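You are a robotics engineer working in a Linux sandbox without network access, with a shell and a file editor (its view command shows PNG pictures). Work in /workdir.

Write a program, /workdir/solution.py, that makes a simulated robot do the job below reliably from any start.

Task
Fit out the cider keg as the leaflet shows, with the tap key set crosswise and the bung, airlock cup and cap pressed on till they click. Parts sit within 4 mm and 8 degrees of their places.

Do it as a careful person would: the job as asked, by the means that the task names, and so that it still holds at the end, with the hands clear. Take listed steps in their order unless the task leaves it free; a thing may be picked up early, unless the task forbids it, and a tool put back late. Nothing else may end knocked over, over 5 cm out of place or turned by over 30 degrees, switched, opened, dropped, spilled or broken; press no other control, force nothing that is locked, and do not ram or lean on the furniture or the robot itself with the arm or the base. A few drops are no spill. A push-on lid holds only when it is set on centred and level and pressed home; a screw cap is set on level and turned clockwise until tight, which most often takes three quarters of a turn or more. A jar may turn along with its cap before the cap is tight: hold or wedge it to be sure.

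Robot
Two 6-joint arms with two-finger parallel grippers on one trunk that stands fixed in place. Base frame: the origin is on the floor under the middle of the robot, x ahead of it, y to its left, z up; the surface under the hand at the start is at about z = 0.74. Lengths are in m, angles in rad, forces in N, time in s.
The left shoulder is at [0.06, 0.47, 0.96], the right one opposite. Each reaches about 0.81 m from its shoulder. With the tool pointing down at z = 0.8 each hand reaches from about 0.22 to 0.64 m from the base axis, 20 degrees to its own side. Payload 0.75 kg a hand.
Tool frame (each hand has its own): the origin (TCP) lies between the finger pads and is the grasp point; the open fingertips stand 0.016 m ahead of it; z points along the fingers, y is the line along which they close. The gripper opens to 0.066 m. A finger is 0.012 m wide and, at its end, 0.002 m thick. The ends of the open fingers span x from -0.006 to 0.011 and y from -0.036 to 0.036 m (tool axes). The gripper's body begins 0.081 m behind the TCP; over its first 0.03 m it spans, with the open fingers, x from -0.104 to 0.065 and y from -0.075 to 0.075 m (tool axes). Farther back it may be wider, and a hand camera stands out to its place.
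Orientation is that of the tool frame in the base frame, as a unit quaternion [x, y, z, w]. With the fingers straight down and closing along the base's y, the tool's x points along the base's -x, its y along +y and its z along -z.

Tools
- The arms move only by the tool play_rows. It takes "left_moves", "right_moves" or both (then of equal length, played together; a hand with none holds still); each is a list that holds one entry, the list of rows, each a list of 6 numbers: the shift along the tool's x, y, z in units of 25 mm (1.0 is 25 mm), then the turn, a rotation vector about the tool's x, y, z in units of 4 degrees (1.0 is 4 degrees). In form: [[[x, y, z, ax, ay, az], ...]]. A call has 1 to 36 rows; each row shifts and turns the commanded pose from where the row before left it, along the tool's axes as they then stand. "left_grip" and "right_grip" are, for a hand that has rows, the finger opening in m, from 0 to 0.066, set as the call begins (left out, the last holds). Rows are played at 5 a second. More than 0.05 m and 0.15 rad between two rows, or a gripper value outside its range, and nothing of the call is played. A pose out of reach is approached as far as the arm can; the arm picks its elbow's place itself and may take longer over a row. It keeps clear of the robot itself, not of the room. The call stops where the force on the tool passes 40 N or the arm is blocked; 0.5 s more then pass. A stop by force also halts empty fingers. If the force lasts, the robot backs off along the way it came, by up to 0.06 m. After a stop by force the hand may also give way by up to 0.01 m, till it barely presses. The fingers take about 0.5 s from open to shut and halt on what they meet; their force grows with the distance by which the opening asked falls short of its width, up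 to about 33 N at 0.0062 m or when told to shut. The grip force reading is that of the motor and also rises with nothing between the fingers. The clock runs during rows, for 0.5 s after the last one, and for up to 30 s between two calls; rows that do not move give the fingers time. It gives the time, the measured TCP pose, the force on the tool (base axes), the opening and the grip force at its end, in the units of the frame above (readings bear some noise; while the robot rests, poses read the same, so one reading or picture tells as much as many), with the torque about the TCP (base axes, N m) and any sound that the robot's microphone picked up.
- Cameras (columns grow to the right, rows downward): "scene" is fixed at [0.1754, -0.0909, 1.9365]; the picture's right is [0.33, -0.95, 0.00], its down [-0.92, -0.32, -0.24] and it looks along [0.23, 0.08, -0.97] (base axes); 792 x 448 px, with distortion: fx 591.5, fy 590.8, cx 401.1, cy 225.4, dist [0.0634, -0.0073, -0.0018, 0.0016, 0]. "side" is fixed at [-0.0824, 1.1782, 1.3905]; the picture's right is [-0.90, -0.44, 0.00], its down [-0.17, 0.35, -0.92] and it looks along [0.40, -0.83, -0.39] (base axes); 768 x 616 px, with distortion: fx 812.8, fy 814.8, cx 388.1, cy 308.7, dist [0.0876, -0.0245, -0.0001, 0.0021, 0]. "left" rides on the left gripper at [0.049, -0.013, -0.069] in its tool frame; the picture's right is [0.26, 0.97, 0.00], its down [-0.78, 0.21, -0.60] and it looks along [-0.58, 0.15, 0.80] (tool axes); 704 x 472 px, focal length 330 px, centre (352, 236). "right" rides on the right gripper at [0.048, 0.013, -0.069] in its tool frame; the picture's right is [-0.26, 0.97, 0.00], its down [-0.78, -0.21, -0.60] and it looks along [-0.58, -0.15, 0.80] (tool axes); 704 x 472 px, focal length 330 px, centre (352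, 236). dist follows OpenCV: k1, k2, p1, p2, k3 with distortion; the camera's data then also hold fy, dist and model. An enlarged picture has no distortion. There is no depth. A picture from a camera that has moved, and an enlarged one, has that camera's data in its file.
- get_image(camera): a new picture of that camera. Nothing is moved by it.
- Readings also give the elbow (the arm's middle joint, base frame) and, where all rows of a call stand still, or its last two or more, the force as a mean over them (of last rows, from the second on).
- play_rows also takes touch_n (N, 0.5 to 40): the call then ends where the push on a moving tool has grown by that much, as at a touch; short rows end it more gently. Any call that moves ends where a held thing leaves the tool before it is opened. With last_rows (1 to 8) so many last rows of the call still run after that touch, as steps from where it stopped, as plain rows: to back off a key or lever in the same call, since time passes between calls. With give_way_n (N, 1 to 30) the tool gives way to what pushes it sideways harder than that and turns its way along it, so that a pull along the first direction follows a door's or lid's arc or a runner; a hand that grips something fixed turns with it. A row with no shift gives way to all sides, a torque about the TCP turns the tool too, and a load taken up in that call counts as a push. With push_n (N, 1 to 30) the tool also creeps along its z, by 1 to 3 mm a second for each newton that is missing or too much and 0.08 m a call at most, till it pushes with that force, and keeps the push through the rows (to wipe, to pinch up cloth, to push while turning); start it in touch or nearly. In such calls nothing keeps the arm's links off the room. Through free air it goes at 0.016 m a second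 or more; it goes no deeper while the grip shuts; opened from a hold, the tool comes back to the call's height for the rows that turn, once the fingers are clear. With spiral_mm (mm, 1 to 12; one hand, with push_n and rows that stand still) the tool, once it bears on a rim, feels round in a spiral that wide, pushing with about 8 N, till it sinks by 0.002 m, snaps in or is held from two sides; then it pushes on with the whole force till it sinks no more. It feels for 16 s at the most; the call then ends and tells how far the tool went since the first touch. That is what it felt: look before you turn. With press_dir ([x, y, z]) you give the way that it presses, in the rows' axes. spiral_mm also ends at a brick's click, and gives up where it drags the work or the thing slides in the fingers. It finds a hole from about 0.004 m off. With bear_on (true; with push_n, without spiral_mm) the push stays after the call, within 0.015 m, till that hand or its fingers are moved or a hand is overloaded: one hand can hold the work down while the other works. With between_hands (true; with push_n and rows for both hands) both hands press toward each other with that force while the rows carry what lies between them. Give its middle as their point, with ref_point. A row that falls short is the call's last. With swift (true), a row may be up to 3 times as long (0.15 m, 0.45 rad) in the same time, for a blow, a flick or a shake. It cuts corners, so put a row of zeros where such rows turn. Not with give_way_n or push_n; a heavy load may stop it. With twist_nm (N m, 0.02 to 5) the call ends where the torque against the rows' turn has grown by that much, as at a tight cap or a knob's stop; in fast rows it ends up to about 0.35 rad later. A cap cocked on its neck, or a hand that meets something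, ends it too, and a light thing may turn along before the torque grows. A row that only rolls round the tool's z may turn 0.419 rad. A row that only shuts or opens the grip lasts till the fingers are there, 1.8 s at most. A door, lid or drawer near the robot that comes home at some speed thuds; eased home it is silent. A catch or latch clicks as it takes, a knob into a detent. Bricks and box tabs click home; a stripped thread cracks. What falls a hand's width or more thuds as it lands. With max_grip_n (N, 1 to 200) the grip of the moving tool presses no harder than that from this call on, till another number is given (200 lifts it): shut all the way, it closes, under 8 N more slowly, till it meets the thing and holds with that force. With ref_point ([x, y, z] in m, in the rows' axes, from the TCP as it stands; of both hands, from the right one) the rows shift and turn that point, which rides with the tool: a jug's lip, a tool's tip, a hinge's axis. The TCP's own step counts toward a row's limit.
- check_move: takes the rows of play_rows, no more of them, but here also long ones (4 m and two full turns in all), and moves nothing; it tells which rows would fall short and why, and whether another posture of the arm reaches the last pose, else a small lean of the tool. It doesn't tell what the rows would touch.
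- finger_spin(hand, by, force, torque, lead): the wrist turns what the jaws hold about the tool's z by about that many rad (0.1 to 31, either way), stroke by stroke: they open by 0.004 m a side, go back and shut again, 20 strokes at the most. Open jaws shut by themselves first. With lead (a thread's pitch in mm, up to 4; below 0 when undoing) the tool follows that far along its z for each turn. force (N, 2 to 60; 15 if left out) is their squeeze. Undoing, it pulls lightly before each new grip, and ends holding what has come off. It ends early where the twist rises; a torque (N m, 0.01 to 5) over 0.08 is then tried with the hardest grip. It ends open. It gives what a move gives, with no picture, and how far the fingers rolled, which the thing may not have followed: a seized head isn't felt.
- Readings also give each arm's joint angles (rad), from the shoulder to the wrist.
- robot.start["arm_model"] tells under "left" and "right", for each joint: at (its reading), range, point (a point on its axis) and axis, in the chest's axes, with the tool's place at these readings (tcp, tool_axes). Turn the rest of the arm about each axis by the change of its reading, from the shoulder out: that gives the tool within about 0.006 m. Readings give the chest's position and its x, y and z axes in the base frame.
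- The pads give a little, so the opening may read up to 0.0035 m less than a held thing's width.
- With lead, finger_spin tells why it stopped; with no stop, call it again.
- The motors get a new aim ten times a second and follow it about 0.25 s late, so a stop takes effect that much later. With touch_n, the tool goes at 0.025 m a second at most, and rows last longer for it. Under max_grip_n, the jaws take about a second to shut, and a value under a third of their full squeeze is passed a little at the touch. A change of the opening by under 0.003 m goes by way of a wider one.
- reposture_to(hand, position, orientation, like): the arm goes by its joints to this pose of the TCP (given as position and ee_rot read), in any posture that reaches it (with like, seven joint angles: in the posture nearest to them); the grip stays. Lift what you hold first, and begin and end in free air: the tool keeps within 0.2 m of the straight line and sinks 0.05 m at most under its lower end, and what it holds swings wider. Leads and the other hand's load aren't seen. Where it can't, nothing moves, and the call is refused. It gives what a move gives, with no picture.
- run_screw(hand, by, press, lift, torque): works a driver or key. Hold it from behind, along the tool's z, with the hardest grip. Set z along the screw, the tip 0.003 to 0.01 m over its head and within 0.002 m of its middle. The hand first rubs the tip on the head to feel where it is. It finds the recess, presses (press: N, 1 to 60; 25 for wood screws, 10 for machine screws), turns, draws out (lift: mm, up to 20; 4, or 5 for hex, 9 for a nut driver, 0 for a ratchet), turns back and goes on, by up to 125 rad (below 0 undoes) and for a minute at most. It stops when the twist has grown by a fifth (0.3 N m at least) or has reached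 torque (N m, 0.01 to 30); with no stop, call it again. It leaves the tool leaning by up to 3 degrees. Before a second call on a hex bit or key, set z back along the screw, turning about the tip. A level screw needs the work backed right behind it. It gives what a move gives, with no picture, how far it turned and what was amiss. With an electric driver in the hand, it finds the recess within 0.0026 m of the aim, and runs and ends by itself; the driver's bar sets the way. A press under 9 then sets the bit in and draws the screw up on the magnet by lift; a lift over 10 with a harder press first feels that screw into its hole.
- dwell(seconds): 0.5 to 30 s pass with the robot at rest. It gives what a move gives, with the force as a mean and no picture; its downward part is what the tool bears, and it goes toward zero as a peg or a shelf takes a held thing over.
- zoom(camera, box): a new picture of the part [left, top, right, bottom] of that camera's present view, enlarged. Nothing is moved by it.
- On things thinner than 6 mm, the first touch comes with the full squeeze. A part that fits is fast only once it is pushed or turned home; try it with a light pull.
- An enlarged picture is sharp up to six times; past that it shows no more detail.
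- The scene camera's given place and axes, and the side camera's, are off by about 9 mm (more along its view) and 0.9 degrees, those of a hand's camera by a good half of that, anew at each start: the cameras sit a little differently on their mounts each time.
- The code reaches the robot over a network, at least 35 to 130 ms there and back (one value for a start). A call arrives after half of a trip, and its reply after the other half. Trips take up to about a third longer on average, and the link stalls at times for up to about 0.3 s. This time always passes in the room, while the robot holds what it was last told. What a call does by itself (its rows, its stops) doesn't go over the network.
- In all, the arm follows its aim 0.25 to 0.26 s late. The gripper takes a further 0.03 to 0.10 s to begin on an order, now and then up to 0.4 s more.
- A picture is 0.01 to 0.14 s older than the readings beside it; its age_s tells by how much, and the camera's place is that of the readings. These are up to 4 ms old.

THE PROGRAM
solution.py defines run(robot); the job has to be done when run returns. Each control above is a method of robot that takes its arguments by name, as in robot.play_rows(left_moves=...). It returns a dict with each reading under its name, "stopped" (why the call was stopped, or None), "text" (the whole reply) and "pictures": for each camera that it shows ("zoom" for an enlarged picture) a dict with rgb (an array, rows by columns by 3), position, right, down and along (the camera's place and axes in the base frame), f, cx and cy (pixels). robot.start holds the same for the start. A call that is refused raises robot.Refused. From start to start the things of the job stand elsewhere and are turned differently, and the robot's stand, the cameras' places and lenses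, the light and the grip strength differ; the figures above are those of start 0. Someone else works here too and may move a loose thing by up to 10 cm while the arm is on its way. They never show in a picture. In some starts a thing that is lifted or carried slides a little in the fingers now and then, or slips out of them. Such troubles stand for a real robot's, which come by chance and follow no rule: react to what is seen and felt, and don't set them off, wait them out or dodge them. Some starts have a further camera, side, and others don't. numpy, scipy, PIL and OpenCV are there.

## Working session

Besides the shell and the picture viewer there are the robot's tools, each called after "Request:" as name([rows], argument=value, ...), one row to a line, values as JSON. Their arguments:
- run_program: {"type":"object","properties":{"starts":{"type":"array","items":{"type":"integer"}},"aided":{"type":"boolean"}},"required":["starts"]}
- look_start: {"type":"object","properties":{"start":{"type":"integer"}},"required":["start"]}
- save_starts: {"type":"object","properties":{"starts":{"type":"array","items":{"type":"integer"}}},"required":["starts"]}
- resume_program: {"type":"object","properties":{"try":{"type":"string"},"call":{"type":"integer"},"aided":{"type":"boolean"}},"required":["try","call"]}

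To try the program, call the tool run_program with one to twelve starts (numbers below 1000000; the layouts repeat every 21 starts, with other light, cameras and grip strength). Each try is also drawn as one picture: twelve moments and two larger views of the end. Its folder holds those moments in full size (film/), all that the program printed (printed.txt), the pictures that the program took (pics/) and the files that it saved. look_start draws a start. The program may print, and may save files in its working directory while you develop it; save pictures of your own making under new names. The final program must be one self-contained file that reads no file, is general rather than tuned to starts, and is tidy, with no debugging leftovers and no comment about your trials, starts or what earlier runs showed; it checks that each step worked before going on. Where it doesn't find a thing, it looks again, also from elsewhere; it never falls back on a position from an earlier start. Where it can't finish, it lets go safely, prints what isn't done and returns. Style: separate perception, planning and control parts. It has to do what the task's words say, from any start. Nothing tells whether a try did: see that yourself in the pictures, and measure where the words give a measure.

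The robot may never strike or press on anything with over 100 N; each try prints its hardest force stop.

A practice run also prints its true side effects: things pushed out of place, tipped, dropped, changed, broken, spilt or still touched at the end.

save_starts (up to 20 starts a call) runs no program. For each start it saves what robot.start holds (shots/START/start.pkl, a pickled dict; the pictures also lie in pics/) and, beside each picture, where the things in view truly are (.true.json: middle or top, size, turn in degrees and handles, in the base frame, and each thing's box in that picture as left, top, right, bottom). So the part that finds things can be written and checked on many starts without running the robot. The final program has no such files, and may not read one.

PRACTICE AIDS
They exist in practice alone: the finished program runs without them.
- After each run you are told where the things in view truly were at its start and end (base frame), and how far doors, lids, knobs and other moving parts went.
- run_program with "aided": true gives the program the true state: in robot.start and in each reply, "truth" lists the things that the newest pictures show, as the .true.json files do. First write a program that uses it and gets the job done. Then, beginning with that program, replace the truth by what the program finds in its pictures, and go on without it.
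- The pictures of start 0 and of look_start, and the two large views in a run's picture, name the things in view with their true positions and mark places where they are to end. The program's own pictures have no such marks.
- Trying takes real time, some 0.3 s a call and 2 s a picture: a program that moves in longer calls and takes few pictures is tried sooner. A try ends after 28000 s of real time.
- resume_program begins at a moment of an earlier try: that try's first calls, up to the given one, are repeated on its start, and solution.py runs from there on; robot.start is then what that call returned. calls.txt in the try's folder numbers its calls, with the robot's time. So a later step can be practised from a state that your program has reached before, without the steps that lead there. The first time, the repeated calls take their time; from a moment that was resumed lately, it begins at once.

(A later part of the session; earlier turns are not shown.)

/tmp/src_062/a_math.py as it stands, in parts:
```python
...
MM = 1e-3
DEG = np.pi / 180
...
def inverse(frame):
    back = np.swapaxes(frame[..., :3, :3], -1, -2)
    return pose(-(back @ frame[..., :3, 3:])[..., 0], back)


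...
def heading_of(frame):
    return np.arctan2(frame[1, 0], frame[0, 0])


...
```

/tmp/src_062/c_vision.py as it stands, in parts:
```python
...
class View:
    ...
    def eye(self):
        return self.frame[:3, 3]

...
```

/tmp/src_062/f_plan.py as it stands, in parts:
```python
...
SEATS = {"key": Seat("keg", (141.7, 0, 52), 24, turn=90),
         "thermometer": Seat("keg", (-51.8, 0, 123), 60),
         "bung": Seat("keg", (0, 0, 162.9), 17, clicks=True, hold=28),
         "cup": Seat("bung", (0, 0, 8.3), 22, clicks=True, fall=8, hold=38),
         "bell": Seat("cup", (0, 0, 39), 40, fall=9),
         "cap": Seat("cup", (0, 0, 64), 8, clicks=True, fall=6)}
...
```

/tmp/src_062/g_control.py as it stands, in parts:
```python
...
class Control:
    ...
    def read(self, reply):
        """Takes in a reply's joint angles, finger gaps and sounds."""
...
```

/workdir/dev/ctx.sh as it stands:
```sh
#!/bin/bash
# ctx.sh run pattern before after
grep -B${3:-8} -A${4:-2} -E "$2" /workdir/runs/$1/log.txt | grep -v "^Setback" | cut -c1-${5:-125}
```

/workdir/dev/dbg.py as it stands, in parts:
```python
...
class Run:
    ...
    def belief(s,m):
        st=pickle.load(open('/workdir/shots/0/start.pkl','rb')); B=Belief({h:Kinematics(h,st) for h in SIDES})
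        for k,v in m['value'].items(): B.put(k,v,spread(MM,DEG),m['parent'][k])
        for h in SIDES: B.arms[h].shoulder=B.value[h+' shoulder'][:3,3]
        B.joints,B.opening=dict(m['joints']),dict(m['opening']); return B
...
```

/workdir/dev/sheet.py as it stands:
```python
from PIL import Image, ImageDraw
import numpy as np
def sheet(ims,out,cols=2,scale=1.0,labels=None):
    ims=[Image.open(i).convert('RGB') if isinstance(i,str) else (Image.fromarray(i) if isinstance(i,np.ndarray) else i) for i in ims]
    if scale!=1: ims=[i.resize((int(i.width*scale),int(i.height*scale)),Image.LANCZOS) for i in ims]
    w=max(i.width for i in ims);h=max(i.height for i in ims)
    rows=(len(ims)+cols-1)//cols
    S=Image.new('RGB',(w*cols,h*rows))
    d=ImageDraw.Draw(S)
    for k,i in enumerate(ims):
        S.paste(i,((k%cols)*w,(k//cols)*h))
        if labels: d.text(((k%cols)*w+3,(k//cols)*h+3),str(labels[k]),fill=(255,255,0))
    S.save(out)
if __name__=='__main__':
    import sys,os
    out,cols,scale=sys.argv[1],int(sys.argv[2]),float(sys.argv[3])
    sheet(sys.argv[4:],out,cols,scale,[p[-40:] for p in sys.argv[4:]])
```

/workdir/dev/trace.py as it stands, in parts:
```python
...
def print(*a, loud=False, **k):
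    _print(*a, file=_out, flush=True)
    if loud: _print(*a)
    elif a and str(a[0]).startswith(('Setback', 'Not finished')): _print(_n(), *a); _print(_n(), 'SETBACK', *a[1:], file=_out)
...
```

```bash
cd /workdir && dev/ctx.sh 064_start263 "SETBACK" 22 6 150; echo ------; dev/ctx.sh 064_start267 "SETBACK the left" 22 6 150
```

```text
#410 t=562 GRASP cap R x0 z17 w42 p40 o64 c1.0
   #411 grip r 64 -> 64.3 F0
   #412 move r 373mm short[1.4 -0.8 0.2][-0.1 -0.3 0.3] F[3.1 -0.4 3.6]
   #413 see r/cap 0.86 n139 d[-0.5 1.4 1.3][0.4 -0.1 0.2] sd[0.9 0.8 1.7]
   #414 move r 54mm short[-1.7 -0.9 -0.3][0.0 0.0 0.1] F[2.2 -0.5 3.9]
   #415 see r/cap 0.87 n137 d[-0.1 0.4 0.0][0.2 -0.1 -0.1] sd[0.6 0.5 0.6]
   #416 move r 35mm short[0.6 -0.4 0.1][0.3 -0.1 -0.5] F[2.6 -0.8 3.2]
   #417 see r/cap 0.88 n134 d[-0.2 -0.0 0.1][0.1 -0.0 0.1] sd[0.5 0.5 0.5]
   #418 move r 20mm short[-0.3 -0.4 -0.1][-0.4 0.1 0.0] F[3.5 -0.5 3.2]
   #419 grip r 0 -> 40.8 F27
   #420 move r 45mm short[0.4 0.5 1.6][0.3 -0.3 0.3] F[5.0 1.7 -7.0]
   #421 see r/cap 0.90 n114 d[-0.1 0.8 0.3][0.5 -0.1 0.1] sd[0.9 1.0 1.0]
#421 t=580 INSERT cap o60 c0.4
   #422 move r 465mm short[1.6 2.3 -5.5][-0.3 0.2 -0.0] F[-1.4 -1.9 1.4]
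   #423 see r/keg 0.00 n0 d[0.0 0.0 0.0][0.0 0.0 0.0] sd[1.1 1.1 0.9]
   #423 see r/cup 0.00 n0 d[0.0 0.0 0.0][0.0 0.0 0.0] sd[0.9 0.9 0.9]
   #423 see r/cap 0.87 n120 d[0.5 0.2 -3.2][3.3 -3.0 0.1] sd[1.4 1.7 2.0]
   #424 see s/keg 0.93 n122 d[0.1 0.0 0.1][-0.0 0.0 0.0] sd[0.7 0.7 0.5]
   #424 see s/cup 0.36 n10 d[-0.0 -0.0 -0.0][-0.0 0.0 -0.0] sd[0.6 0.6 0.6]
   #424 see s/cap 0.00 n0 d[0.0 0.0 0.0][0.0 0.0 0.0] sd[0.8 0.7 1.0]
      cap in seat: [1.0 -3.0 90.7] tilt [1.5 -4.5] sd [0.7 0.7 0.8]
#424 SETBACK the right arm doesn't reach
#424 t=586 GET_CLEAR
   #425 grip l 9 -> 7.9 F0
#425 t=587 SURVEY
   #426 move r 683mm short[-0.4 -1.7 2.0][0.3 0.1 -0.3] F[7.0 -4.0 2.5]
   #428 see s/keg 0.91 n156 d[-0.0 0.0 0.1][0.0 0.0 -0.0] sd[0.6 0.6 0.5]
   #429 see s/leaflet 0.92 n71 d[-0.0 0.0 0.1][-0.0 -0.0 -0.0] sd[0.5 0.5 0.6]
------
   #194 see s/thermometer 0.82 n96 d[-0.2 -0.1 -0.2][-0.0 -0.0 0.0] sd[0.6 0.6 0.7]
   #195 see s/cup 0.56 n103 d[0.0 0.0 -0.2][0.0 -0.0 0.0] sd[0.6 0.6 2.1]
#195 t=311 FIT bung
#195 t=311 PICK bung
#195 t=311 GRASP bung L x0 z30 w36 p50 o58 c1.9
   #196 grip l 58 -> 57.6 F0
   #197 move l 583mm short[-0.6 1.2 -0.4][0.2 0.1 -0.0] F[-2.4 4.6 4.1]
   #198 see l/bung 0.92 n117 d[0.8 -0.2 0.8][0.1 -0.2 0.2] sd[0.9 1.1 2.1]
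   #199 move l 54mm short[1.1 -0.6 0.9][-0.0 -0.2 0.3] F[-5.9 7.4 4.5]
   #200 see l/bung 0.93 n116 d[0.2 -0.2 -0.1][0.0 -0.0 0.0] sd[0.6 0.5 0.6]
   #201 move l 35mm short[0.5 0.0 -0.1][-0.4 -0.2 0.1] F[-6.3 6.9 4.0]
   #202 see l/bung 0.91 n107 d[0.3 0.0 -0.3][0.0 0.0 0.0] sd[0.5 0.5 0.5]
   #203 move l 19mm short[0.1 -0.5 0.0][0.5 -0.0 -0.4] F[-7.5 6.6 5.1]
   #204 grip l 0 -> 33.9 F29
   #205 move l 45mm short[-0.0 0.3 1.5][-0.0 -0.1 0.0] F[6.0 -7.9 -6.4]
   #206 see l/bung 0.89 n90 d[1.0 -0.8 -1.2][-1.2 -1.2 0.1] sd[1.7 0.9 1.1]
#206 t=329 INSERT bung o54 c1.2
   #207 move l 227mm short[0.2 -1.1 -2.1][-0.3 0.2 0.0] F[-8.4 6.6 -0.1]
   #208 see l/keg 0.86 n74 d[0.4 0.1 -0.1][-0.1 0.1 0.0] sd[1.1 1.0 1.0]
   #208 see l/bung 0.87 n95 d[0.8 -1.4 -2.3][-3.0 -1.7 0.1] sd[1.2 2.4 2.0]
      bung in seat: [1.4 1.9 32.1] tilt [-2.8 -1.6] sd [0.5 0.6 0.5]
#208 SETBACK the left arm doesn't reach
#208 t=337 GET_CLEAR
   #209 grip r 66 -> 65.9 F0
   #210 move l 30mm short[-0.1 -0.2 2.5][0.0 0.1 0.0] F[-15.7 13.9 -3.6]
#210 t=340 SURVEY
   #211 move l 738mm short[-0.1 1.0 3.2][0.2 0.1 0.0] F[6.2 4.5 2.7]
   #213 see s/keg 0.92 n171 d[-0.1 0.1 0.1][0.0 0.0 -0.0] sd[0.7 0.6 0.6]
```

```bash
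cd /workdir && cat src/g_control.py
```

```text
# ======================================================================================
# Control: moving soft arms that have friction in their joints
# ======================================================================================

# Each joint's friction and the droop under the arm's weight (rad): a fixed part, and parts
# for each metre that the hand lies out from the shoulder and from the elbow.
SLACK = np.array([[2.7, 5, 5.2, 2.6, 3, 2.5], [0, 32, 0, 0, 0, 0], [0, 0, 6, 0, 0, 0]]) * 1e-3
DROOP = np.array([[0, -2.4, 1, 0, 0, 0], [0, 57, 0, 0, 0, 0], [0, 0, 14, 0, 0, 0]]) * 1e-3
# Each joint's stiffness (N m / rad), and the paces, as the way gone in a row.
STIFFNESS = np.array([75, 190, 400, 18, 65, 18])
FAST, SLOW, GENTLE = 32 * MM, 10 * MM, 4 * MM
MOST_ROWS, HARDEST_PUSH, BLOCKED = 36, 33, 8.5 * MM
SHOULDER = np.arange(6) == 1


class Setback(Exception):
    """A step did not work out."""


def rows_through(tools):
    """The rows that lead the tool through the poses; long steps are split."""
    rows = []
    for start, end in zip(tools, tools[1:]):
        step = step_between(np.eye(4), inverse(start) @ end)
        count = 1 + int(max(np.linalg.norm(step[:3]) / 0.048, np.linalg.norm(step[3:]) / 0.145))
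        for done in range(count):
            shift = rot(-step[3:] * done / count) @ step[:3]
            rows.append((np.r_[shift / (25 * MM), step[3:] / (4 * DEG)] / count).tolist())
    return rows


def levers(arm, joints):
    """The factors for the three rows of SLACK and DROOP."""
    elbow, wrist, tool, _ = arm.chain(joints)
    hand = wrist + 0.06 * tool[..., :3, 2]
    lengths = [np.linalg.norm((hand - pivot)[..., :2], axis=-1) for pivot in (arm.shoulder, elbow)]
    return np.stack([np.ones_like(lengths[0]), *lengths], -1)


def paced(arm, path, pace):
    """Postures along a path, one for each row, that start and end softly."""
    tools = arm.tool(path)
    shifts = np.linalg.norm(np.diff(tools[:, :3, 3], axis=0), axis=1)
    turns = np.maximum(Rotation.from_matrix(inverse(tools[:-1])[:, :3, :3] @ tools[1:, :3, :3]).magnitude(),
                       np.abs(np.diff(path, axis=0)).max(1))
    gone = np.r_[0, np.cumsum(np.maximum(shifts, 0.27 * turns) + 1e-9)]
    count = int(gone[-1] / pace) + 3
    speeds = np.minimum(np.minimum(np.arange(1, count + 1) / 2, np.arange(count, 0, -1) / 3), 1)
    marks = np.cumsum(speeds) / speeds.sum() * gone[-1]
    return np.stack([np.interp(marks, gone, column) for column in path.T], -1)


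class Control:
    """Drives the arms and keeps the belief's readings up to date.

    A joint moves only once its aim leads it by its SLACK. The robot doesn't tell its aim, so
    that is reckoned from the rows and corrected by where the joints come to rest.
    snaps, pops and thuds count the catches heard to take, those heard to come loose, and falls.
    """

    def __init__(self, robot, belief):
        self.robot, self.belief = robot, belief
        self.snaps = self.pops = self.thuds = 0
        self.read(robot.start)
        self.aim = dict(belief.joints)

    def read(self, reply):
        """Takes in a reply's joint angles, finger gaps and sounds."""
        self.reply = reply
        for side in SIDES:
            self.belief.joints[side] = np.array(reply[side + "_joint angles"])[MOVING_JOINTS]
            self.belief.opening[side] = reply[side + "_finger_gap"]
        heard = str(reply.get("heard"))
        self.snaps += heard.count("snap") + heard.count("click")
        self.pops += heard.count("pop")
        self.thuds += heard.count("thud")

    def play(self, side, aims, **options):
        """Leads the arm's aim through the joint angles."""
        arm, joints = self.belief.arms[side], np.vstack([self.aim[side], aims])
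        rows = rows_through(arm.tool(joints - levers(arm, joints) @ DROOP))
        for first in range(0, len(rows), MOST_ROWS):
            self.read(self.robot.play_rows(**{side + "_moves": [rows[first:first + MOST_ROWS]]}, **options))
            astray = "out of reach" in self.reply["text"] and np.abs(self.belief.joints[side] - aims[-1]).max() > 0.1
            if self.reply["stopped"] or astray:
                self.aim[side] = self.belief.joints[side] + levers(arm, self.belief.joints[side]) @ DROOP
                raise Setback(f"the {side} arm was stopped: {self.reply['stopped'] or 'out of reach'}")
        self.aim[side] = aims[-1]

    def follow(self, side, path, pace, free=True):
        """Moves along a path of true joint angles; free is False where the hand may touch something."""
        arm = self.belief.arms[side]
        last = expected = self.belief.joints[side]
        lead, aims, postures = self.aim[side] - last, [], paced(arm, path, pace) - self.belief.value[side]
        for joints, slack in zip(postures, levers(arm, postures) @ SLACK):
            lead = np.clip(lead + 8 * (joints - last), -slack, slack)
            aims.append(joints + lead)
            last, expected = joints, np.clip(expected, aims[-1] - slack, aims[-1] + slack)
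        self.play(side, aims)
        size, surprise = min(np.abs(path[-1] - path[0]).max(), 1), self.belief.joints[side] - expected
        if free:
            self.aim[side] = self.aim[side] + surprise - np.clip((0.55 - 0.4 * size) * surprise, -0.003, 0.003)
        self.belief.loosen(side, np.eye(6) * (0.0006 * size) ** 2)

    def line(self, side, goal, pace=SLOW, free=True):
        """Moves the tool straight to a pose. Returns the step by which it fell short."""
        arm, start = self.belief.arms[side], self.belief[side]
        step = step_between(start, goal)
        path = arm.joints(np.array([nudged(start, share * step) for share in np.linspace(0, 1, 13)]))
        if not arm.ease(path[1:]).min() > -0.05 or np.abs(np.diff(path, axis=0)).max() > 0.4:
            raise Setback(f"the {side} arm doesn't reach")
        self.follow(side, path, pace, free)
        return step_between(self.belief[side], goal)

    def settle(self, side, goal, within, pace=SLOW):
        """Moves the tool to a pose through free air, till it is there to within a distance."""
        short = np.zeros(6)
        for upright in (0.5, 0.33, 0.25, 0.2, 0.2, 0.2, 0.2):
            before, short = short, self.line(side, goal, pace)
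            if np.linalg.norm(short[:3] * [1, 1, upright]) < within and np.linalg.norm(short[3:]) < 12 * within:
                return
            if before[:3] @ short[:3] > BLOCKED ** 2:
                break
        if np.linalg.norm(short[:3]) > 2 * within + 3 * MM:
            raise Setback(f"the {side} hand is held up")

    def drag(self, side, goal):
        """Moves a heavy thing; the hand aims past the goal by as much as it lags."""
        lag = np.zeros(6)
        for _ in range(3):
            self.line(side, nudged(goal, lag), GENTLE, free=False)
            short = step_between(self.belief[side], goal)
            if np.linalg.norm(short[:2]) < 6 * MM:
                break
            lag[:2] += 0.8 * short[:2]

    def yield_per_newton(self, side, point):
        """How far each joint's aim must lead for a point of the hand to bear down with one newton."""
        jacobian = self.belief.arms[side].jacobian(self.belief.joints[side] + self.belief.value[side])
        return jacobian.T @ np.r_[-UP, np.cross(point - self.belief[side][:3, 3], -UP)] / STIFFNESS

    def push(self, side, point, forces):
        """Bears down at a point with each force in turn till a catch takes, then eases off."""
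        snaps = self.snaps
        for force in forces:
            joints, give = self.belief.joints[side], force * self.yield_per_newton(side, point)
            slack = levers(self.belief.arms[side], joints) @ SLACK
            goal = joints + give + np.clip(3 * give, -slack, slack)
            self.play(side, np.linspace(self.aim[side], goal, 4)[[1, 2, 3, 3]])
            if self.snaps > snaps or np.linalg.norm(self.reply[side + "_contact_force"]) > HARDEST_PUSH:
                break

    def tap(self, side, level, force):
        """Lowers the fingertips on to a level face, presses with one short stroke and lifts them.

        Only the shoulder moves, so that they push straight down; the other joints are braced.
        The way down shows by how much its aim has to lead it. If a catch takes on the way
        down, the stroke is left out.
        """
        arm, start, snaps = self.belief.arms[side], self.belief.joints[side], self.snaps
        slack, tip = SHOULDER * (levers(arm, start) @ SLACK), apply(self.belief[side], FINGERTIP)
        sink = SHOULDER / np.linalg.norm((tip - arm.shoulder)[:2])
        self.play(side, start + slack + np.outer([0, 0.5, 1], sink * max(tip[2] - level - 2.5 * MM, 1 * MM)))
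        tip = apply(self.belief[side], FINGERTIP)
        touch = np.where(SHOULDER, self.aim[side] + sink * (tip[2] - level), self.belief.joints[side])
        stroke = touch + np.outer([0, 0.5, 1, 1], force * self.yield_per_newton(side, tip))
        self.play(side, [*(stroke if self.snaps == snaps else []), start - slack - sink * 10 * MM])

    def relax(self, side):
        """Takes the aim back to where the joints are, so that the hand stops pressing."""
        self.play(side, np.linspace(self.aim[side], self.belief.joints[side], 3)[1:])

    def grip(self, side, opening):
        """Opens or shuts the fingers, and eases them off if they open against something. Returns their gap."""
        for blocked in (False, False, True):
            asked = max(self.belief.opening[side] - 3.5 * MM, 0) if blocked else opening
            self.play(side, [self.aim[side]], **{side + "_grip": float(asked)})
            if self.belief.opening[side] > opening - 4 * MM:
                break
        return self.belief.opening[side]
```

```bash
cd /workdir && grep -n "def " src/f_plan.py; sed -n '/def fitting/,/def meeting/p' src/f_plan.py; sed -n '/def placing/,/def /p' src/f_plan.py
```

```text
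15:    def __init__(self, base, position, depth, turn=0, clicks=False, fall=0, hold=None):
35:    def __init__(self, point, width, pitch, turn=0, roll=0, cost=0.0, fits=True):
41:    def opening(self, room):
45:def grips_at(point, width, pitches, **more):
49:def endwise(point, width, turns=(0,)):
92:def spins(name, step=10):
97:def backed(tool, by):
102:def outline(name):
108:def gap(centres, radii, obstacles):
119:def padded(balls):
124:def tightness(clearance):
129:def hands_apart(taker, taken_opening, giver, held_opening):
141:def hand_over_costs(name):
148:def keg_pushes():
159:def straying(move):
169:    def __init__(self, cost, side=None, grip=None, frame=None, opening=None, move=None):
172:    def total(self):
179:    def __init__(self, belief):
183:    def posture(self, side):
186:    def load(self, side):
189:    def obstacles(self, moving=None):
193:    def pieces(self, name, frame):
198:    def cargo(self, side):
204:    def clearance(self, side, joints, opening, obstacles, cargo=()):
212:    def strain(self, side, tools):
222:    def rate(self, side, tools, width, obstacles, lifted=None, load=()):
242:    def best_spin(self, side, name, part, goal, frame, width, obstacles, grip=None):
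250:    def fitting(self, side, name, frame, width):
257:    def nearest(self, name, frames, width, aside=(0, 0, 0)):
268:    def tapping(self, name):
275:    def holding(self, name):
282:    def setting_down(self, side, name, width):
296:    def parting(self, side, name, grip):
301:    def prospects(self, name, hand_overs):
311:    def picking(self, name):
328:    def supposing(self, name, frame):
334:    def propped(self, name):
342:    def in_reach(self, name):
348:    def key_turning(self):
361:    def shoving(self, trouble):
382:    def meeting(self, name, giver, width):
414:    def viewpoints(self, side, point, distances):
428:    def watching(self, side, name, later):
450:    def least_known(self, side, postures, name):
455:    def farthest_clear(self, side, tools):
465:    def elbow_room(self, side, opening):
469:    def surroundings(self, side):
472:    def path(self, side, goal, opening, wanted):
478:        def raised(joints, by):
    def fitting(self, side, name, frame, width):
        """How a hand that holds the part by this grip best sets it into its seat."""
        seat = SEATS[name]
        part = shifted(self.belief[seat.base] @ seat.frame, seat.fall * UP)
        over = shifted(part, (seat.depth + 15 * MM) * UP)
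        return self.best_spin(side, name, part, over, frame, width, self.obstacles(name))

    def nearest(self, name, frames, width, aside=(0, 0, 0)):
        """The easiest of some tool poses, given in the frame of a part that stays where it is."""
        frames, best = pose(aside) @ (spins(name)[:, None] @ np.array(frames)).reshape(-1, 4, 4), Choice(np.inf)
        tools = self.belief[name] @ frames
        for side in SIDES:
            cost, openings = self.rate(side, tools, width, self.obstacles())
            cost += 4 * (1 + tools[:, 2, 2]) + 3 * np.linalg.norm(tools[:, :3, 3] - self.belief[side][:3, 3], axis=1)
            i = cost.argmin()
            best = min(best, Choice(cost[i], side, None, frames[i], openings[i]), key=lambda option: option.cost)
        return best

    def tapping(self, name):
        """The hand and pose that put the shut fingertips just over a part; over its high side if it is cocked."""
        top, uphill = (SHAPES[name].high[2] + HOVER) * UP, self.belief[name][2, :3] * [1, 1, 0]
        aside = 13 * MM * unit(uphill) if np.linalg.norm(uphill) > np.sin(LEVEL) else np.zeros(3)
        turns = leaning(0, np.arange(10, 75, 10) * DEG)
        return self.nearest(name, pose(top - turns @ FINGERTIP, turns), 0, aside)

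    def holding(self, name):
        """The hand and pose that grip a part in its seat."""
        grips = grips_at((0, 0, SEATS[name].hold), 36, range(30, 85, 10))
        choice = self.nearest(name, [grip.frame for grip in grips], grips[0].width)
        choice.grip = grips[0]
        return choice

    def setting_down(self, side, name, width):
        """A free spot on the table for the part in a hand. The choice's frame is the tool's pose in the room."""
        held, obstacles, best = inverse(self.belief.value[name]), self.obstacles(name), Choice(np.inf)
        draw = self.random.uniform
        for tilts in (STEADY_TILTS[name], range(0, 181, 20)):
            for tilt in self.random.choice(tilts, 80) if best.side is None else ():
                turn = turns_of(tilt, draw(0, 360))
                part = shifted(resting(name, turn, draw((0.28, -0.42), (0.55, 0.42))), 0.6 * HOVER * UP)
                if gap(apply(part, outline(name))[None], 0, obstacles[1:])[0] > 50 * MM:
                    choice = self.best_spin(side, name, part, shifted(part, LIFT * UP), held, width, obstacles)
                    choice.frame = part @ choice.frame
                    best = min(best, choice, key=lambda option: option.cost)
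        return best

    def parting(self, side, name, grip):
        """The finger opening for letting a part go and drawing back."""
        tool = self.belief[side]
        return self.rate(side, tool[None], grip.width, self.obstacles(name))[1][0] or grip.opening(ROOMS[1])

    def prospects(self, name, hand_overs):
        """For each hand and grip, the cost of fitting the part with at most so many hand-overs."""
        own = np.array([grip.cost for grip in GRIPS[name]])
        costs = {side: own + [self.fitting(side, name, grip.frame, grip.width).cost if grip.fits else np.inf
                              for grip in GRIPS[name]] for side in SIDES}
        for _ in range(hand_overs):
            costs = {side: np.minimum(costs[side], own + (hand_over_costs(name) + costs[other(side)]).min(1))
                     for side in SIDES}
        return costs

    def picking(self, name):
        """The hand and grip to take a part with, so that it can be fitted afterwards."""
        part, obstacles, best = self.belief[name], self.obstacles(name), Choice(np.inf)
        over = shifted(part, (LIFT + (SEATS[name].depth if self.belief.parent[name] else 0)) * UP)
        for hand_overs in (0, 3):
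            options = [(cost + extra, side, grip, backed(grip.frame, short))
                       for side, costs in self.prospects(name, hand_overs).items()
                       for grip, cost in zip(GRIPS[name], costs) for short, extra in ((0, 0), (SHALLOW, SHALLOW_COST))]
            for cost, side, grip, frame in sorted(options, key=lambda option: option[0]):
                if cost < best.cost:
                    choice = self.best_spin(side, name, part, over, frame, grip.width, obstacles, grip)
                    choice.cost += cost
                    best = min(best, choice, key=lambda option: option.cost)
            if best.cost < HAND_OVER_COST + 2:
                break
        return best

    def supposing(self, name, frame):
        """A planner for the room as it would be with a thing at another pose."""
        belief = copy.copy(self.belief)
        belief.value = {**belief.value, name: inverse(belief[belief.parent[name]]) @ frame}
        return Planner(belief)

    def propped(self, name):
        """Whether a part stands against the block that the key is in, and would fall if that were jogged."""
        belief = self.belief
        if not (name in belief and "key" in belief and belief.parent["key"] == "tall block"):
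            return False
        points = apply(belief[name], outline(name))
        return belief[name][2, 2] > 0.9 and gap(points, 0, [(SHAPES["tall block"], belief["tall block"])]) < 10 * MM

    def in_reach(self, name):
        """Whether a part's seat is within easy reach, and the part can be taken where it is."""
        if min(map(min, self.prospects(name, 0).values())) > HAND_OVER_COST:
            return False
        return self.belief.parent[name] is not None or self.picking(name).side is not None

    def key_turning(self):
        """The turn of the key in its block that spares the most trouble later, if any does."""
        key, obstacles, best = self.belief["key"], self.obstacles("key"), Choice(self.picking("key").cost - 1)
        for turn in (-25, 25, -45, 45, -70, 70) if best.cost > HAND_OVER_COST - 1 else ():
            move = pose(rotation=rot_about(2, turn * DEG))
            choice = min((self.best_spin(side, "key", key, key @ move, grip.frame, grip.width, obstacles, grip)
                          for side in SIDES for grip in GRIPS["key"] if grip.fits), key=Choice.total)
            choice.move, choice.cost = move, 0.5 * choice.total()
            if choice.cost < best.cost:
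                choice.cost += self.supposing("key", key @ move).picking("key").cost
                best = min(best, choice, key=lambda option: option.cost)
        return best

    def shoving(self, trouble):
        """The push on the keg's side that lessens trouble(planner) the most, if any does."""
        keg, obstacles, best = self.belief["keg"], self.obstacles("keg"), Choice(trouble(self) - 1)
        others = np.vstack([apply(self.belief[name], outline(name)) for name in SHAPES
                            if name in self.belief and name not in self.belief.riders("keg")])
        load = self.pieces("keg", keg)
        for frames, twist in keg_pushes():
            for length in np.array([30, 45, 60, 75]) * MM:
                goal, move = keg @ nudged(np.eye(4), twist * length), nudged(np.eye(4), twist * (length + 1.5 * HOVER))
                gaps = SHAPES["keg"].distance(apply(inverse(np.array([keg, goal])), others), 0.05)
                if (gaps[1] < np.minimum(gaps[0], 15 * MM)).any():
                    break
                costs = {side: 0.5 * self.rate(side, keg @ frames, 0, obstacles, [goal @ frames], load)[0]
                         for side in SIDES}
                side = min(SIDES, key=lambda side: costs[side].min())
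                if costs[side].min() < best.cost:
                    cost = costs[side].min() + trouble(self.supposing("keg", goal))
                    if cost < best.cost:
                        best = Choice(cost, side, frame=frames[costs[side].argmin()], move=move)
        return best

    def meeting(self, name, giver, width):
```

```bash
cd /workdir && grep -n "in seat\|t=\|SETBACK\|heard" runs/064_start282/log.txt | awk '/PICK bung/{p=1} p' | cut -c1-120 | head -120
```

```text
249:#179 t=301 PICK bung
250:#179 t=301 GRASP bung L x0 z30 w36 p30 o58 c0.5
263:#191 t=323 INSERT bung o54 c0.5
267:      bung in seat: [-0.6 0.4 97.1] tilt [0.1 -0.2] sd [0.6 0.6 0.6]
271:      bung in seat: [-0.3 0.8 73.7] tilt [0.1 -0.3] sd [0.6 0.5 0.5]
275:      bung in seat: [0.3 0.1 35.3] tilt [-0.1 -0.1] sd [0.5 0.4 0.5]
277:#198 t=332 WATCH right bung
284:      bung in seat: [-0.2 0.2 33.3] tilt [-0.2 0.1] sd [0.4 0.4 0.3]
285:#201 t=338 ENTER left bung
293:      bung in seat: [-0.7 -1.3 12.0] tilt [0.3 0.1] sd [0.4 0.4 0.3]
295:   #208 TEXT heard: snap
305:      bung in seat: [-0.0 -0.0 0.5] tilt [0.0 0.1] sd [0.2 0.3 0.3]
306:#213 t=352 SURVEY
318:#225 t=364 FIT cup
319:#225 t=364 PICK cup
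320:#225 t=364 GRASP cup L x0 z58 w36 p30 o58 c0.3
332:#236 t=383 INSERT cup o54 c0.2
340:      cup in seat: [-0.5 -1.2 100.1] tilt [0.2 0.1] sd [0.6 0.5 0.6]
348:      cup in seat: [-0.8 -0.1 78.0] tilt [0.1 0.2] sd [0.5 0.4 0.5]
353:      cup in seat: [-1.7 -1.1 43.4] tilt [0.0 0.3] sd [0.5 0.4 0.5]
357:#247 t=397 WATCH right cup
366:      cup in seat: [0.5 -0.9 37.6] tilt [-0.2 0.1] sd [0.5 0.4 0.3]
367:#250 t=403 ENTER left cup
376:      cup in seat: [0.5 -0.9 16.9] tilt [-1.2 0.5] sd [0.5 0.4 0.3]
384:      cup in seat: [-0.4 0.4 9.7] tilt [0.7 -0.7] sd [0.5 0.4 0.3]
393:      cup in seat: [-0.2 0.1 0.9] tilt [-0.0 -0.1] sd [0.3 0.3 0.4]
394:#261 t=413 TAP cup
404:      cup in seat: [-0.2 0.1 0.8] tilt [-0.0 -0.1] sd [0.3 0.3 0.4]
412:      cup in seat: [-0.3 0.2 0.8] tilt [-0.0 -0.1] sd [0.3 0.3 0.3]
420:      cup in seat: [-0.3 0.2 0.8] tilt [0.0 -0.1] sd [0.3 0.3 0.3]
427:   #279 TEXT heard: snap
430:#280 t=440 SURVEY
440:#290 t=445 FIT bell
441:#290 t=445 PICK bell
442:#290 t=445 GRASP bell L x0 z41 w22 p55 o31 c3.0
456:#303 t=468 INSERT bell o40 c0.3
464:      bell in seat: [-1.3 -2.0 153.4] tilt [0.3 0.1] sd [0.7 0.6 0.6]
472:      bell in seat: [0.1 1.4 97.3] tilt [0.2 0.0] sd [0.6 0.6 0.6]
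480:      bell in seat: [-0.1 -1.0 61.0] tilt [0.4 0.1] sd [0.6 0.6 0.6]
482:#313 t=479 WATCH right bell
491:      bell in seat: [-1.4 -0.4 53.2] tilt [0.5 -0.0] sd [0.4 0.5 0.4]
492:#316 t=485 ENTER left bell
501:      bell in seat: [-0.4 -0.2 32.8] tilt [-0.2 -0.4] sd [0.4 0.4 0.4]
509:      bell in seat: [-0.2 0.7 9.6] tilt [0.2 -0.3] sd [0.4 0.4 0.3]
518:      bell in seat: [-0.0 0.3 0.0] tilt [0.1 0.1] sd [0.4 0.4 0.4]
519:#327 t=495 SURVEY
530:#338 t=506 FIT cap
531:#338 t=506 PICK cap
532:#338 t=506 GRASP cap R x0 z17 w42 p15 o64 c9.4
545:#350 t=528 PASS_OVER cap
548:#352 t=534 GRASP cap L x0 z17 w42 p90 o64 c2.7
561:#364 t=552 INSERT cap o60 c0.6
570:      cap in seat: [-3.5 0.6 117.4] tilt [0.1 -0.2] sd [0.6 0.5 0.8]
578:      cap in seat: [-1.9 0.4 65.4] tilt [0.0 0.1] sd [0.5 0.4 0.8]
586:      cap in seat: [-2.7 1.2 27.9] tilt [0.1 0.0] sd [0.4 0.4 0.5]
588:#375 t=569 WATCH right cap
597:      cap in seat: [-3.0 -0.3 24.0] tilt [0.0 0.7] sd [0.3 0.4 0.3]
598:#378 t=576 ENTER left cap
608:      cap in seat: [-3.0 1.3 8.5] tilt [0.9 0.9] sd [0.3 0.4 0.3]
616:      cap in seat: [-2.9 1.4 23.8] tilt [-0.3 -0.8] sd [0.3 0.4 0.3]
625:      cap in seat: [-2.6 0.6 8.3] tilt [0.5 0.8] sd [0.3 0.4 0.3]
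633:      cap in seat: [-3.9 0.9 22.9] tilt [-0.2 -0.1] sd [0.3 0.4 0.3]
643:      cap in seat: [-4.0 0.5 8.4] tilt [1.0 0.7] sd [0.3 0.4 0.3]
651:      cap in seat: [-3.8 0.5 23.0] tilt [-0.1 -0.5] sd [0.3 0.4 0.3]
653:#401 SETBACK the cap doesn't go in
654:#401 t=594 GET_CLEAR
657:#403 t=597 SURVEY
667:#413 t=609 SEARCH_BY_HAND
668:#413 t=609 FIT cap
669:#413 t=609 INSERT cap o60 c0.6
677:      cap in seat: [-2.9 2.9 118.2] tilt [-0.3 -1.0] sd [0.5 0.5 0.6]
685:      cap in seat: [-2.5 -0.1 65.5] tilt [-0.3 -0.2] sd [0.4 0.4 0.6]
693:      cap in seat: [-2.9 1.0 28.3] tilt [-0.1 0.6] sd [0.3 0.4 0.4]
695:#423 t=623 WATCH right cap
704:      cap in seat: [-2.7 -0.3 25.4] tilt [-0.2 0.1] sd [0.3 0.4 0.3]
705:#426 t=629 ENTER left cap
716:      cap in seat: [-2.2 0.4 8.0] tilt [-0.2 1.3] sd [0.3 0.4 0.3]
724:      cap in seat: [-2.7 0.8 25.7] tilt [0.2 -0.9] sd [0.3 0.4 0.3]
736:      cap in seat: [-2.5 0.7 8.3] tilt [-0.8 1.8] sd [0.3 0.4 0.3]
744:      cap in seat: [-3.7 1.0 23.8] tilt [-0.0 -1.8] sd [0.3 0.4 0.3]
754:      cap in seat: [-4.2 0.2 8.3] tilt [0.6 1.6] sd [0.3 0.4 0.3]
762:      cap in seat: [-4.7 0.5 22.3] tilt [0.4 -0.0] sd [0.3 0.4 0.2]
764:#453 SETBACK the cap doesn't go in
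765:#453 t=653 GET_CLEAR
768:#455 t=656 SURVEY
778:#465 t=668 SEARCH_BY_HAND
779:#465 t=668 FIT cap
780:#465 t=668 INSERT cap o60 c0.6
788:      cap in seat: [-3.5 -0.6 116.8] tilt [-0.0 4.0] sd [0.6 0.6 1.3]
796:      cap in seat: [-1.4 -0.3 63.0] tilt [-1.2 1.7] sd [0.4 0.4 0.6]
804:      cap in seat: [-2.5 -0.0 30.5] tilt [-0.6 0.1] sd [0.4 0.4 0.6]
808:#477 t=684 WATCH right cap
817:      cap in seat: [-4.5 0.6 20.8] tilt [0.6 -0.1] sd [0.3 0.4 0.3]
818:#480 t=690 ENTER left cap
828:      cap in seat: [-3.2 1.3 8.8] tilt [-0.1 0.3] sd [0.3 0.4 0.3]
836:      cap in seat: [-1.8 1.0 15.2] tilt [0.6 -0.2] sd [0.3 0.4 0.3]
848:      cap in seat: [-2.1 0.2 7.8] tilt [-0.6 1.5] sd [0.3 0.4 0.3]
856:      cap in seat: [-2.0 1.1 23.7] tilt [-0.2 -0.0] sd [0.3 0.4 0.3]
866:      cap in seat: [-4.2 0.8 7.9] tilt [0.3 0.5] sd [0.3 0.4 0.3]
874:      cap in seat: [-4.9 0.8 21.3] tilt [0.4 -0.5] sd [0.3 0.4 0.2]
876:#506 SETBACK the cap doesn't go in
877:#506 t=712 GET_CLEAR
880:#508 t=715 SURVEY
890:#518 t=727 SET_DOWN
905:#531 t=748 SURVEY
915:#541 t=753 SEARCH_BY_HAND
916:#541 t=753 FIT cap
917:#541 t=753 PICK cap
918:#541 t=753 GRASP cap L x0 z17 w42 p50 o64 c0.5
930:#552 t=772 INSERT cap o60 c0.4
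938:      cap in seat: [-3.0 0.9 119.5] tilt [-0.3 -0.2] sd [0.6 0.5 0.8]
946:      cap in seat: [-2.5 0.6 63.7] tilt [0.3 -0.3] sd [0.5 0.4 0.8]
954:      cap in seat: [-1.6 0.0 29.7] tilt [0.0 -0.1] sd [0.4 0.4 0.5]
956:#562 t=784 WATCH right cap
965:      cap in seat: [-2.8 0.3 21.4] tilt [0.4 -0.3] sd [0.3 0.4 0.3]
966:#565 t=790 ENTER left cap
978:      cap in seat: [-1.6 -1.1 8.3] tilt [0.0 0.1] sd [0.3 0.3 0.3]
986:      cap in seat: [-1.8 0.7 24.3] tilt [-0.1 -0.3] sd [0.3 0.3 0.3]
995:      cap in seat: [-1.7 -0.2 9.2] tilt [0.3 -0.1] sd [0.3 0.3 0.3]
1004:      cap in seat: [0.5 0.1 1.4] tilt [0.0 -0.0] sd [0.3 0.3 0.3]
```

```bash
cd /workdir && sed -n 10,34p src/f_plan.py; sed -n 60,100p src/f_plan.py; sed -n 212,249p src/f_plan.py; sed -n '/^def shifted/,/^def /p;/^def nudged/,/^def /p;/^def step_between/,/^def /p' src/a_math.py; cat src/d_belief.py
```

```text
    fall: how far above its place it is let go. A part that clicks and falls is then pressed
    with the fingertips, because a hand that grips it would pry the parts below it loose.
    hold: the height at which it can be gripped in its seat, under the parts on top of it.
    """

    def __init__(self, base, position, depth, turn=0, clicks=False, fall=0, hold=None):
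        self.base, self.depth, self.clicks, self.fall, self.hold = base, depth * MM, clicks, fall * MM, hold
        self.frame = pose(np.array(position) * MM, rot_about(2, turn * DEG))


SEATS = {"key": Seat("keg", (141.7, 0, 52), 24, turn=90),
         "thermometer": Seat("keg", (-51.8, 0, 123), 60),
         "bung": Seat("keg", (0, 0, 162.9), 17, clicks=True, hold=28),
         "cup": Seat("bung", (0, 0, 8.3), 22, clicks=True, fall=8, hold=38),
         "bell": Seat("cup", (0, 0, 39), 40, fall=9),
         "cap": Seat("cup", (0, 0, 64), 8, clicks=True, fall=6)}


class Grip:
    """A way to hold a part: the tool's pose in the part's frame, and the width it closes on.

    pitch is the angle from the part's downward axis to the fingers; above zero the hand's
    camera faces the part's lower end. With a roll, the fingers close along the part's axis.
    """

                 *grips_at((0, 0, 11), 14, FROM_BELOW, turn=90, fits=False),
                 *endwise((-18, 0, 40), 12, (0, 40, -40, 65, -65, 90, -90))],
         "thermometer": [*grips_at((0, 0, 70), 40, FROM_ABOVE), *grips_at((0, 0, 25), 6, FROM_BELOW, fits=False),
                         *grips_at((0, 0, 11), 6, FROM_BELOW, cost=0.6, fits=False),
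                         *grips_at((0, 0, 6), 6, [135, 145, 150, -150, -145, -135], cost=2.0, fits=False),
                         *grips_at((0, 0, 48), 6, [90, -90, 115, -115], fits=False), *endwise((-14, 0, 69.5), 13)],
         "bung": [*grips_at((0, 0, 29.5), 36, FROM_ABOVE), *grips_at((0, 0, 6), 26, FROM_BELOW, fits=False),
                  *endwise((-3, 0, 15), 30)],
         "cup": [*grips_at((0, 0, 58), 36, FROM_ABOVE), *grips_at((0, 0, 34), 36, FROM_BELOW, fits=False)],
         "bell": [*grips_at((0, 0, 41), 22, FROM_ABOVE), *grips_at((0, 0, 10), 22, FROM_BELOW, fits=False),
                  *endwise((-7, 0, 22.5), 45)],
         "cap": [*grips_at((0, 0, 17), 42, FROM_ABOVE), *grips_at((0, 0, 8), 42, FROM_BELOW, fits=False),
                 *endwise((-17, 0, 13.5), 27)]}

# The table, its far corner with the bottle and the glasses, and the robot's own stand.
FIXTURES = Shape(box((-300, 1000), (-700, 700), (640, 740)), box((735, 1000), (465, 750), (740, 1060)), *STAND.solids)

# The tilts (degrees) at which a part stays where it is put down.
STEADY_TILTS = {"key": [0, 80], "thermometer": [180, 74], "bung": [0, 180], "cup": [180, 90],
                "bell": [0, 180], "cap": [0, 180]}

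# The room beside each open finger: as wanted, and at the least.
ROOMS = (11 * MM, 4.5 * MM)
STAND_OFF, LIFT, HOVER = 55 * MM, 45 * MM, 5 * MM
LEAST_CLEARANCE, EASY_CLEARANCE = 1.0 * MM, 14 * MM
HAND_OVER_COST = 6.0
SHALLOW, SHALLOW_COST = 5 * MM, 2.5
KEG_GYRATION = 100 * MM
# The tilts up to which a part counts as level, and up to which a cocked cap can be pressed home.
LEVEL, COCKED = 6 * DEG, 18 * DEG


def spins(name, step=10):
    """The turns about its axis that leave a part looking the same."""
    return pose(rotation=rot_about(2, np.arange(0, 360, 180 if name == "key" else step) * DEG))


def backed(tool, by):
    return shifted(tool, -by * tool[..., :3, 2])


    def strain(self, side, tools):
        """The joints for sequences of poses (steps, ..., 4, 4) and how awkward each sequence is."""
        arm = self.arms[side]
        joints = arm.joints(tools)
        ease = arm.ease(joints).min(0)
        smooth = np.nan_to_num(np.abs(np.diff(joints, axis=0)).max((0, -1), initial=0), nan=9) < 1.0
        twist = np.nan_to_num(0.1 * joints[0, ..., 3] ** 2 + 0.03 * joints[0, ..., 5] ** 2)
        cramp = 2 * np.maximum(1 - ease / 0.5, 0) ** 2 + 60 * np.maximum(0.1 - ease, 0)
        return joints, np.where((ease > 0.025) & smooth, twist + cramp, np.inf)

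    def rate(self, side, tools, width, obstacles, lifted=None, load=()):
        """The cost and the finger opening for reaching each tool pose along its z.

        lifted: where the tool goes with the load, given as pieces; only the shut hand has to fit there.
        """
        steps = [tools, backed(tools, 0.35 * STAND_OFF), backed(tools, STAND_OFF)]
        joints, cost = self.strain(side, np.stack(steps[::-1] + [tools] + (lifted or [])))
        some, opening = np.isfinite(cost), np.zeros(len(tools))
        if not some.any():
            return cost, opening
        options = [min(width + 2 * room, WIDEST) for room in ROOMS]
        tight = np.array([tightness(self.clearance(side, joints[:3, some], option, [*obstacles, *load]).min(0))
                          + 0.5 * rank for rank, option in enumerate(options)])
        cost[some] += tight.min(0)
        opening[some] = np.array(options)[tight.argmin(0)]
        some = np.isfinite(cost)
        if lifted and some.any():
            cost[some] += 0.5 * tightness(self.clearance(side, joints[4:, some], width, obstacles).min(0))
        return cost, opening

    def best_spin(self, side, name, part, goal, frame, width, obstacles, grip=None):
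        """The best turn of a grip (the tool's pose in the part's frame) for moving a part to a goal."""
        frames = spins(name) @ frame
        lifted = [nudged(part, share * step_between(part, goal)) @ frames for share in (0.4, 1)]
        cost, opening = self.rate(side, part @ frames, width, obstacles, lifted, self.pieces(name, part))
        best = cost.argmin()
        return Choice(cost[best], side, grip, frames[best], opening[best])

def shifted(frame, by):
    return pose(frame[..., :3, 3] + by, frame[..., :3, :3])


def nudged(frame, step):
def nudged(frame, step):
    """The frame shifted by step[:3] and turned about its own origin by step[3:]."""
    return pose(frame[:3, 3] + step[:3], rot(step[3:]) @ frame[:3, :3])


def step_between(start, end):
def step_between(start, end):
    return np.r_[end[:3, 3] - start[:3, 3], rotvec(end[:3, :3] @ start[:3, :3].T)]


def lever(arm):


# ======================================================================================
# Perception: what is known of the arms, the cameras and the things
# ======================================================================================

JOINT_ERRORS = np.diag((np.array([1.5, 0.5, 0.6, 3.0, 2.0, 3.0]) * DEG) ** 2)
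SHOULDER_ERROR = spread((9 * MM, 3 * MM, 1.5 * MM), 0)
HAND_CAMERA_ERROR = spread(7 * MM, 0.55 * DEG)
SCENE_CAMERA_ERROR = spread(12 * MM, 0.8 * DEG)


class Belief:
    """A Kalman filter over the arms' errors, the camera mounts and the poses of things.

    Each pose is kept in the frame of its parent: the room (None), a hand or another thing.
    A hand's entry is its arm's six joint offsets.
    """

    def __init__(self, arms):
        self.arms, self.joints, self.opening = arms, {}, {}
        self.value, self.parent, self.slot, self.covariance = {}, {}, {}, np.zeros((0, 0))
        for side, arm in arms.items():
            self.put(side, np.zeros(6), JOINT_ERRORS)
            self.put(side + " shoulder", pose(arm.shoulder), SHOULDER_ERROR)

    def put(self, name, value, covariance, parent=None):
        """Enters a thing anew, forgetting what was known of it."""
        if name not in self.slot:
            self.slot[name] = slice(len(self.covariance), len(self.covariance) + 6)
            self.covariance = np.pad(self.covariance, (0, 6))
        slot = self.slot[name]
        self.covariance[slot], self.covariance[:, slot] = 0, 0
        self.covariance[slot, slot] = covariance
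        self.value[name], self.parent[name] = value, parent

    def drop(self, name):
        self.value.pop(name, None)

    def __contains__(self, name):
        return name in self.value and (self.parent[name] is None or self.parent[name] in self)

    def __getitem__(self, name):
        return self.locate(name)[0]

    def locate(self, name):
        """The pose in the room, and how it moves with the filter's state."""
        slope = np.zeros((6, len(self.covariance)))
        if name is None:
            return np.eye(4), slope
        if name in self.arms:
            joints = self.joints[name] + self.value[name]
            slope[:, self.slot[name]] = self.arms[name].jacobian(joints)
            slope[:, self.slot[name + " shoulder"]] = np.eye(6)
            return self.arms[name].tool(joints), slope
        base, slope = self.locate(self.parent[name])
        frame = base @ self.value[name]
        slope = lever(frame[:3, 3] - base[:3, 3]) @ slope
        slope[:, self.slot[name]] = np.kron(np.eye(2), base[:3, :3])
        return frame, slope

    def rides_on(self, name, base):
        return name is not None and (name == base or self.rides_on(self.parent[name], base))

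    def riders(self, base):
        """The known things that move with a hand or a thing, itself included."""
        return [name for name in SHAPES if name in self and self.rides_on(name, base)]

    def things(self, *but):
        """Every known thing as (shape, pose)."""
        return [(shape, self[name]) for name, shape in SHAPES.items() if name in self and name not in but]

    def body(self, side):
        return self.arms[side].body(self.joints[side] + self.value[side], self.opening[side])

    def posed(self, side, joints):
        """The belief as it would be with an arm at other true joint angles."""
        belief = copy.copy(self)
        belief.joints = {**self.joints, side: joints - self.value[side]}
        return belief

    def relative(self, name, viewer):
        """The thing's pose in the room, and how it moves with the state as seen from the viewer."""
        (frame, slope), (base, base_slope) = self.locate(name), self.locate(viewer)
        return frame, slope - lever(frame[:3, 3] - base[:3, 3]) @ base_slope

    def doubt(self, name, viewer):
        """The covariance of the thing's pose as seen from the viewer, in the room's axes."""
        slope = self.relative(name, viewer)[1]
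        return slope @ self.covariance @ slope.T

    def loosen(self, name, covariance, pivot=None):
        """Allows for the thing having moved, round a pivot; both are given in its parent's frame."""
        if pivot is not None:
            shift = lever(self.value[name][:3, 3] - pivot)
            covariance = shift @ covariance @ shift.T
        self.covariance[self.slot[name], self.slot[name]] += covariance

    def learn(self, name, viewer, fit, prior):
        """Takes in a fit of the thing as seen from the viewer, made under that prior covariance."""
        frame, slope = self.relative(name, viewer)
        gain = self.covariance @ slope.T @ np.linalg.inv(prior)
        step = step_between(frame, fit.frame)
        change = gain @ step
        curvature = spread(0.03 * np.linalg.norm(step[:3]), 0.03 * np.linalg.norm(step[3:]))
        self.covariance = self.covariance - gain @ (prior - fit.covariance - curvature) @ gain.T
        for key, value in self.value.items():
            part = change[self.slot[key]]
            self.value[key] = value + part if key in self.arms else nudged(value, part)
        for side, arm in self.arms.items():
            arm.shoulder = self.value[side + " shoulder"][:3, 3]
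```

```bash
cd /workdir && cat > /tmp/v.py <<'E'
exec(open('/workdir/dev/dbg.py').read())
a=Run('064_start282')
for m in a.T['meas']:
    if 372<=m['call']<=386:
        B=a.belief(m); rel=inverse(B['cup']@SEATS['cap'].frame)@B['cap']
        print(m['call'],m['camera'],m['name'],'off',rel[:3,3]/MM,'cup tilt',B['cup'][:2,2]/DEG,'cup yaw %.0f'%(heading_of(B['cup'])/DEG), 'orth %.1e %.1e'%(np.abs(B['cup'][:3,:3].T@B['cup'][:3,:3]-np.eye(3)).max(),np.abs(B['cap'][:3,:3].T@B['cap'][:3,:3]-np.eye(3)).max()), 'val',B.value['cap'][:3,3]/MM)
E
python /tmp/v.py
```

```text
373 left keg off [-3.06  0.85 29.19] cup tilt [0.19 0.06] cup yaw -3 orth 3.7e-15 1.4e-15 val [21.61  0.38  7.47]
373 left cup off [-3.06  0.85 29.19] cup tilt [0.19 0.06] cup yaw -3 orth 3.7e-15 1.4e-15 val [21.61  0.38  7.47]
373 left cap off [-2.59  1.17 28.05] cup tilt [0.18 0.05] cup yaw -3 orth 3.6e-15 1.3e-15 val [21.63  0.41  7.43]
374 scene keg off [-2.6   1.35 27.95] cup tilt [0.18 0.05] cup yaw -3 orth 2.9e-15 1.1e-15 val [21.73  0.4   7.26]
374 scene cup off [-2.61  1.36 27.95] cup tilt [0.18 0.05] cup yaw -3 orth 3.4e-15 1.3e-15 val [21.73  0.4   7.26]
374 scene cap off [-2.62  1.35 27.94] cup tilt [0.17 0.04] cup yaw -3 orth 3.2e-15 1.1e-15 val [21.73  0.4   7.26]
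377 left keg off [-3.41 -0.04 24.27] cup tilt [0.16 0.04] cup yaw -3 orth 3.1e-15 1.6e-15 val [21.75  0.37  7.34]
377 left cup off [-3.41 -0.04 24.27] cup tilt [0.16 0.04] cup yaw -3 orth 3.1e-15 1.6e-15 val [21.75  0.37  7.34]
377 left cap off [-3.1  -0.15 24.04] cup tilt [0.12 0.03] cup yaw -3 orth 3.0e-15 1.6e-15 val [21.81  0.38  7.29]
378 right keg off [-3.01 -0.46 24.39] cup tilt [0.12 0.03] cup yaw -3 orth 3.0e-15 1.8e-15 val [21.47  0.48  7.6 ]
378 right cup off [-3.02 -0.45 24.39] cup tilt [0.12 0.03] cup yaw -3 orth 3.0e-15 1.3e-15 val [21.47  0.47  7.6 ]
378 right cap off [-3.03 -0.43 24.4 ] cup tilt [0.13 0.02] cup yaw -3 orth 2.8e-15 1.3e-15 val [21.47  0.47  7.6 ]
382 left keg off [-2.92  1.4   8.89] cup tilt [0.14 0.03] cup yaw -3 orth 3.1e-15 1.8e-15 val [21.64  0.49  7.52]
382 left cup off [-2.92  1.4   8.89] cup tilt [0.14 0.03] cup yaw -3 orth 3.1e-15 1.8e-15 val [21.64  0.49  7.52]
382 left cap off [-2.76  1.22  8.9 ] cup tilt [0.11 0.05] cup yaw -3 orth 3.1e-15 1.6e-15 val [21.68  0.5   7.51]
383 right keg off [-3.04  1.18  8.87] cup tilt [0.11 0.05] cup yaw -3 orth 3.3e-15 1.8e-15 val [21.71  0.21  7.55]
383 right cup off [-3.04  1.18  8.87] cup tilt [0.11 0.05] cup yaw -3 orth 3.3e-15 1.6e-15 val [21.71  0.21  7.55]
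383 right cap off [-3.04  1.2   8.88] cup tilt [0.12 0.03] cup yaw -3 orth 2.9e-15 1.6e-15 val [21.71  0.21  7.55]
385 left keg off [-3.11  1.48 23.59] cup tilt [0.12 0.03] cup yaw -3 orth 2.9e-15 1.6e-15 val [21.91  0.25  7.44]
385 left cup off [-3.11  1.48 23.59] cup tilt [0.12 0.03] cup yaw -3 orth 2.9e-15 1.6e-15 val [21.91  0.25  7.44]
385 left cap off [-3.06  1.39 23.62] cup tilt [0.1  0.01] cup yaw -3 orth 2.8e-15 1.8e-15 val [21.94  0.25  7.43]
386 right keg off [-2.87  1.36 23.89] cup tilt [0.1  0.01] cup yaw -3 orth 2.8e-15 1.6e-15 val [21.66  0.45  7.47]
386 right cup off [-2.87  1.36 23.89] cup tilt [0.1  0.01] cup yaw -3 orth 3.1e-15 1.6e-15 val [21.67  0.45  7.46]
386 right cap off [-2.86  1.37 23.88] cup tilt [0.11 0.  ] cup yaw -3 orth 3.3e-15 1.8e-15 val [21.67  0.45  7.46]
```

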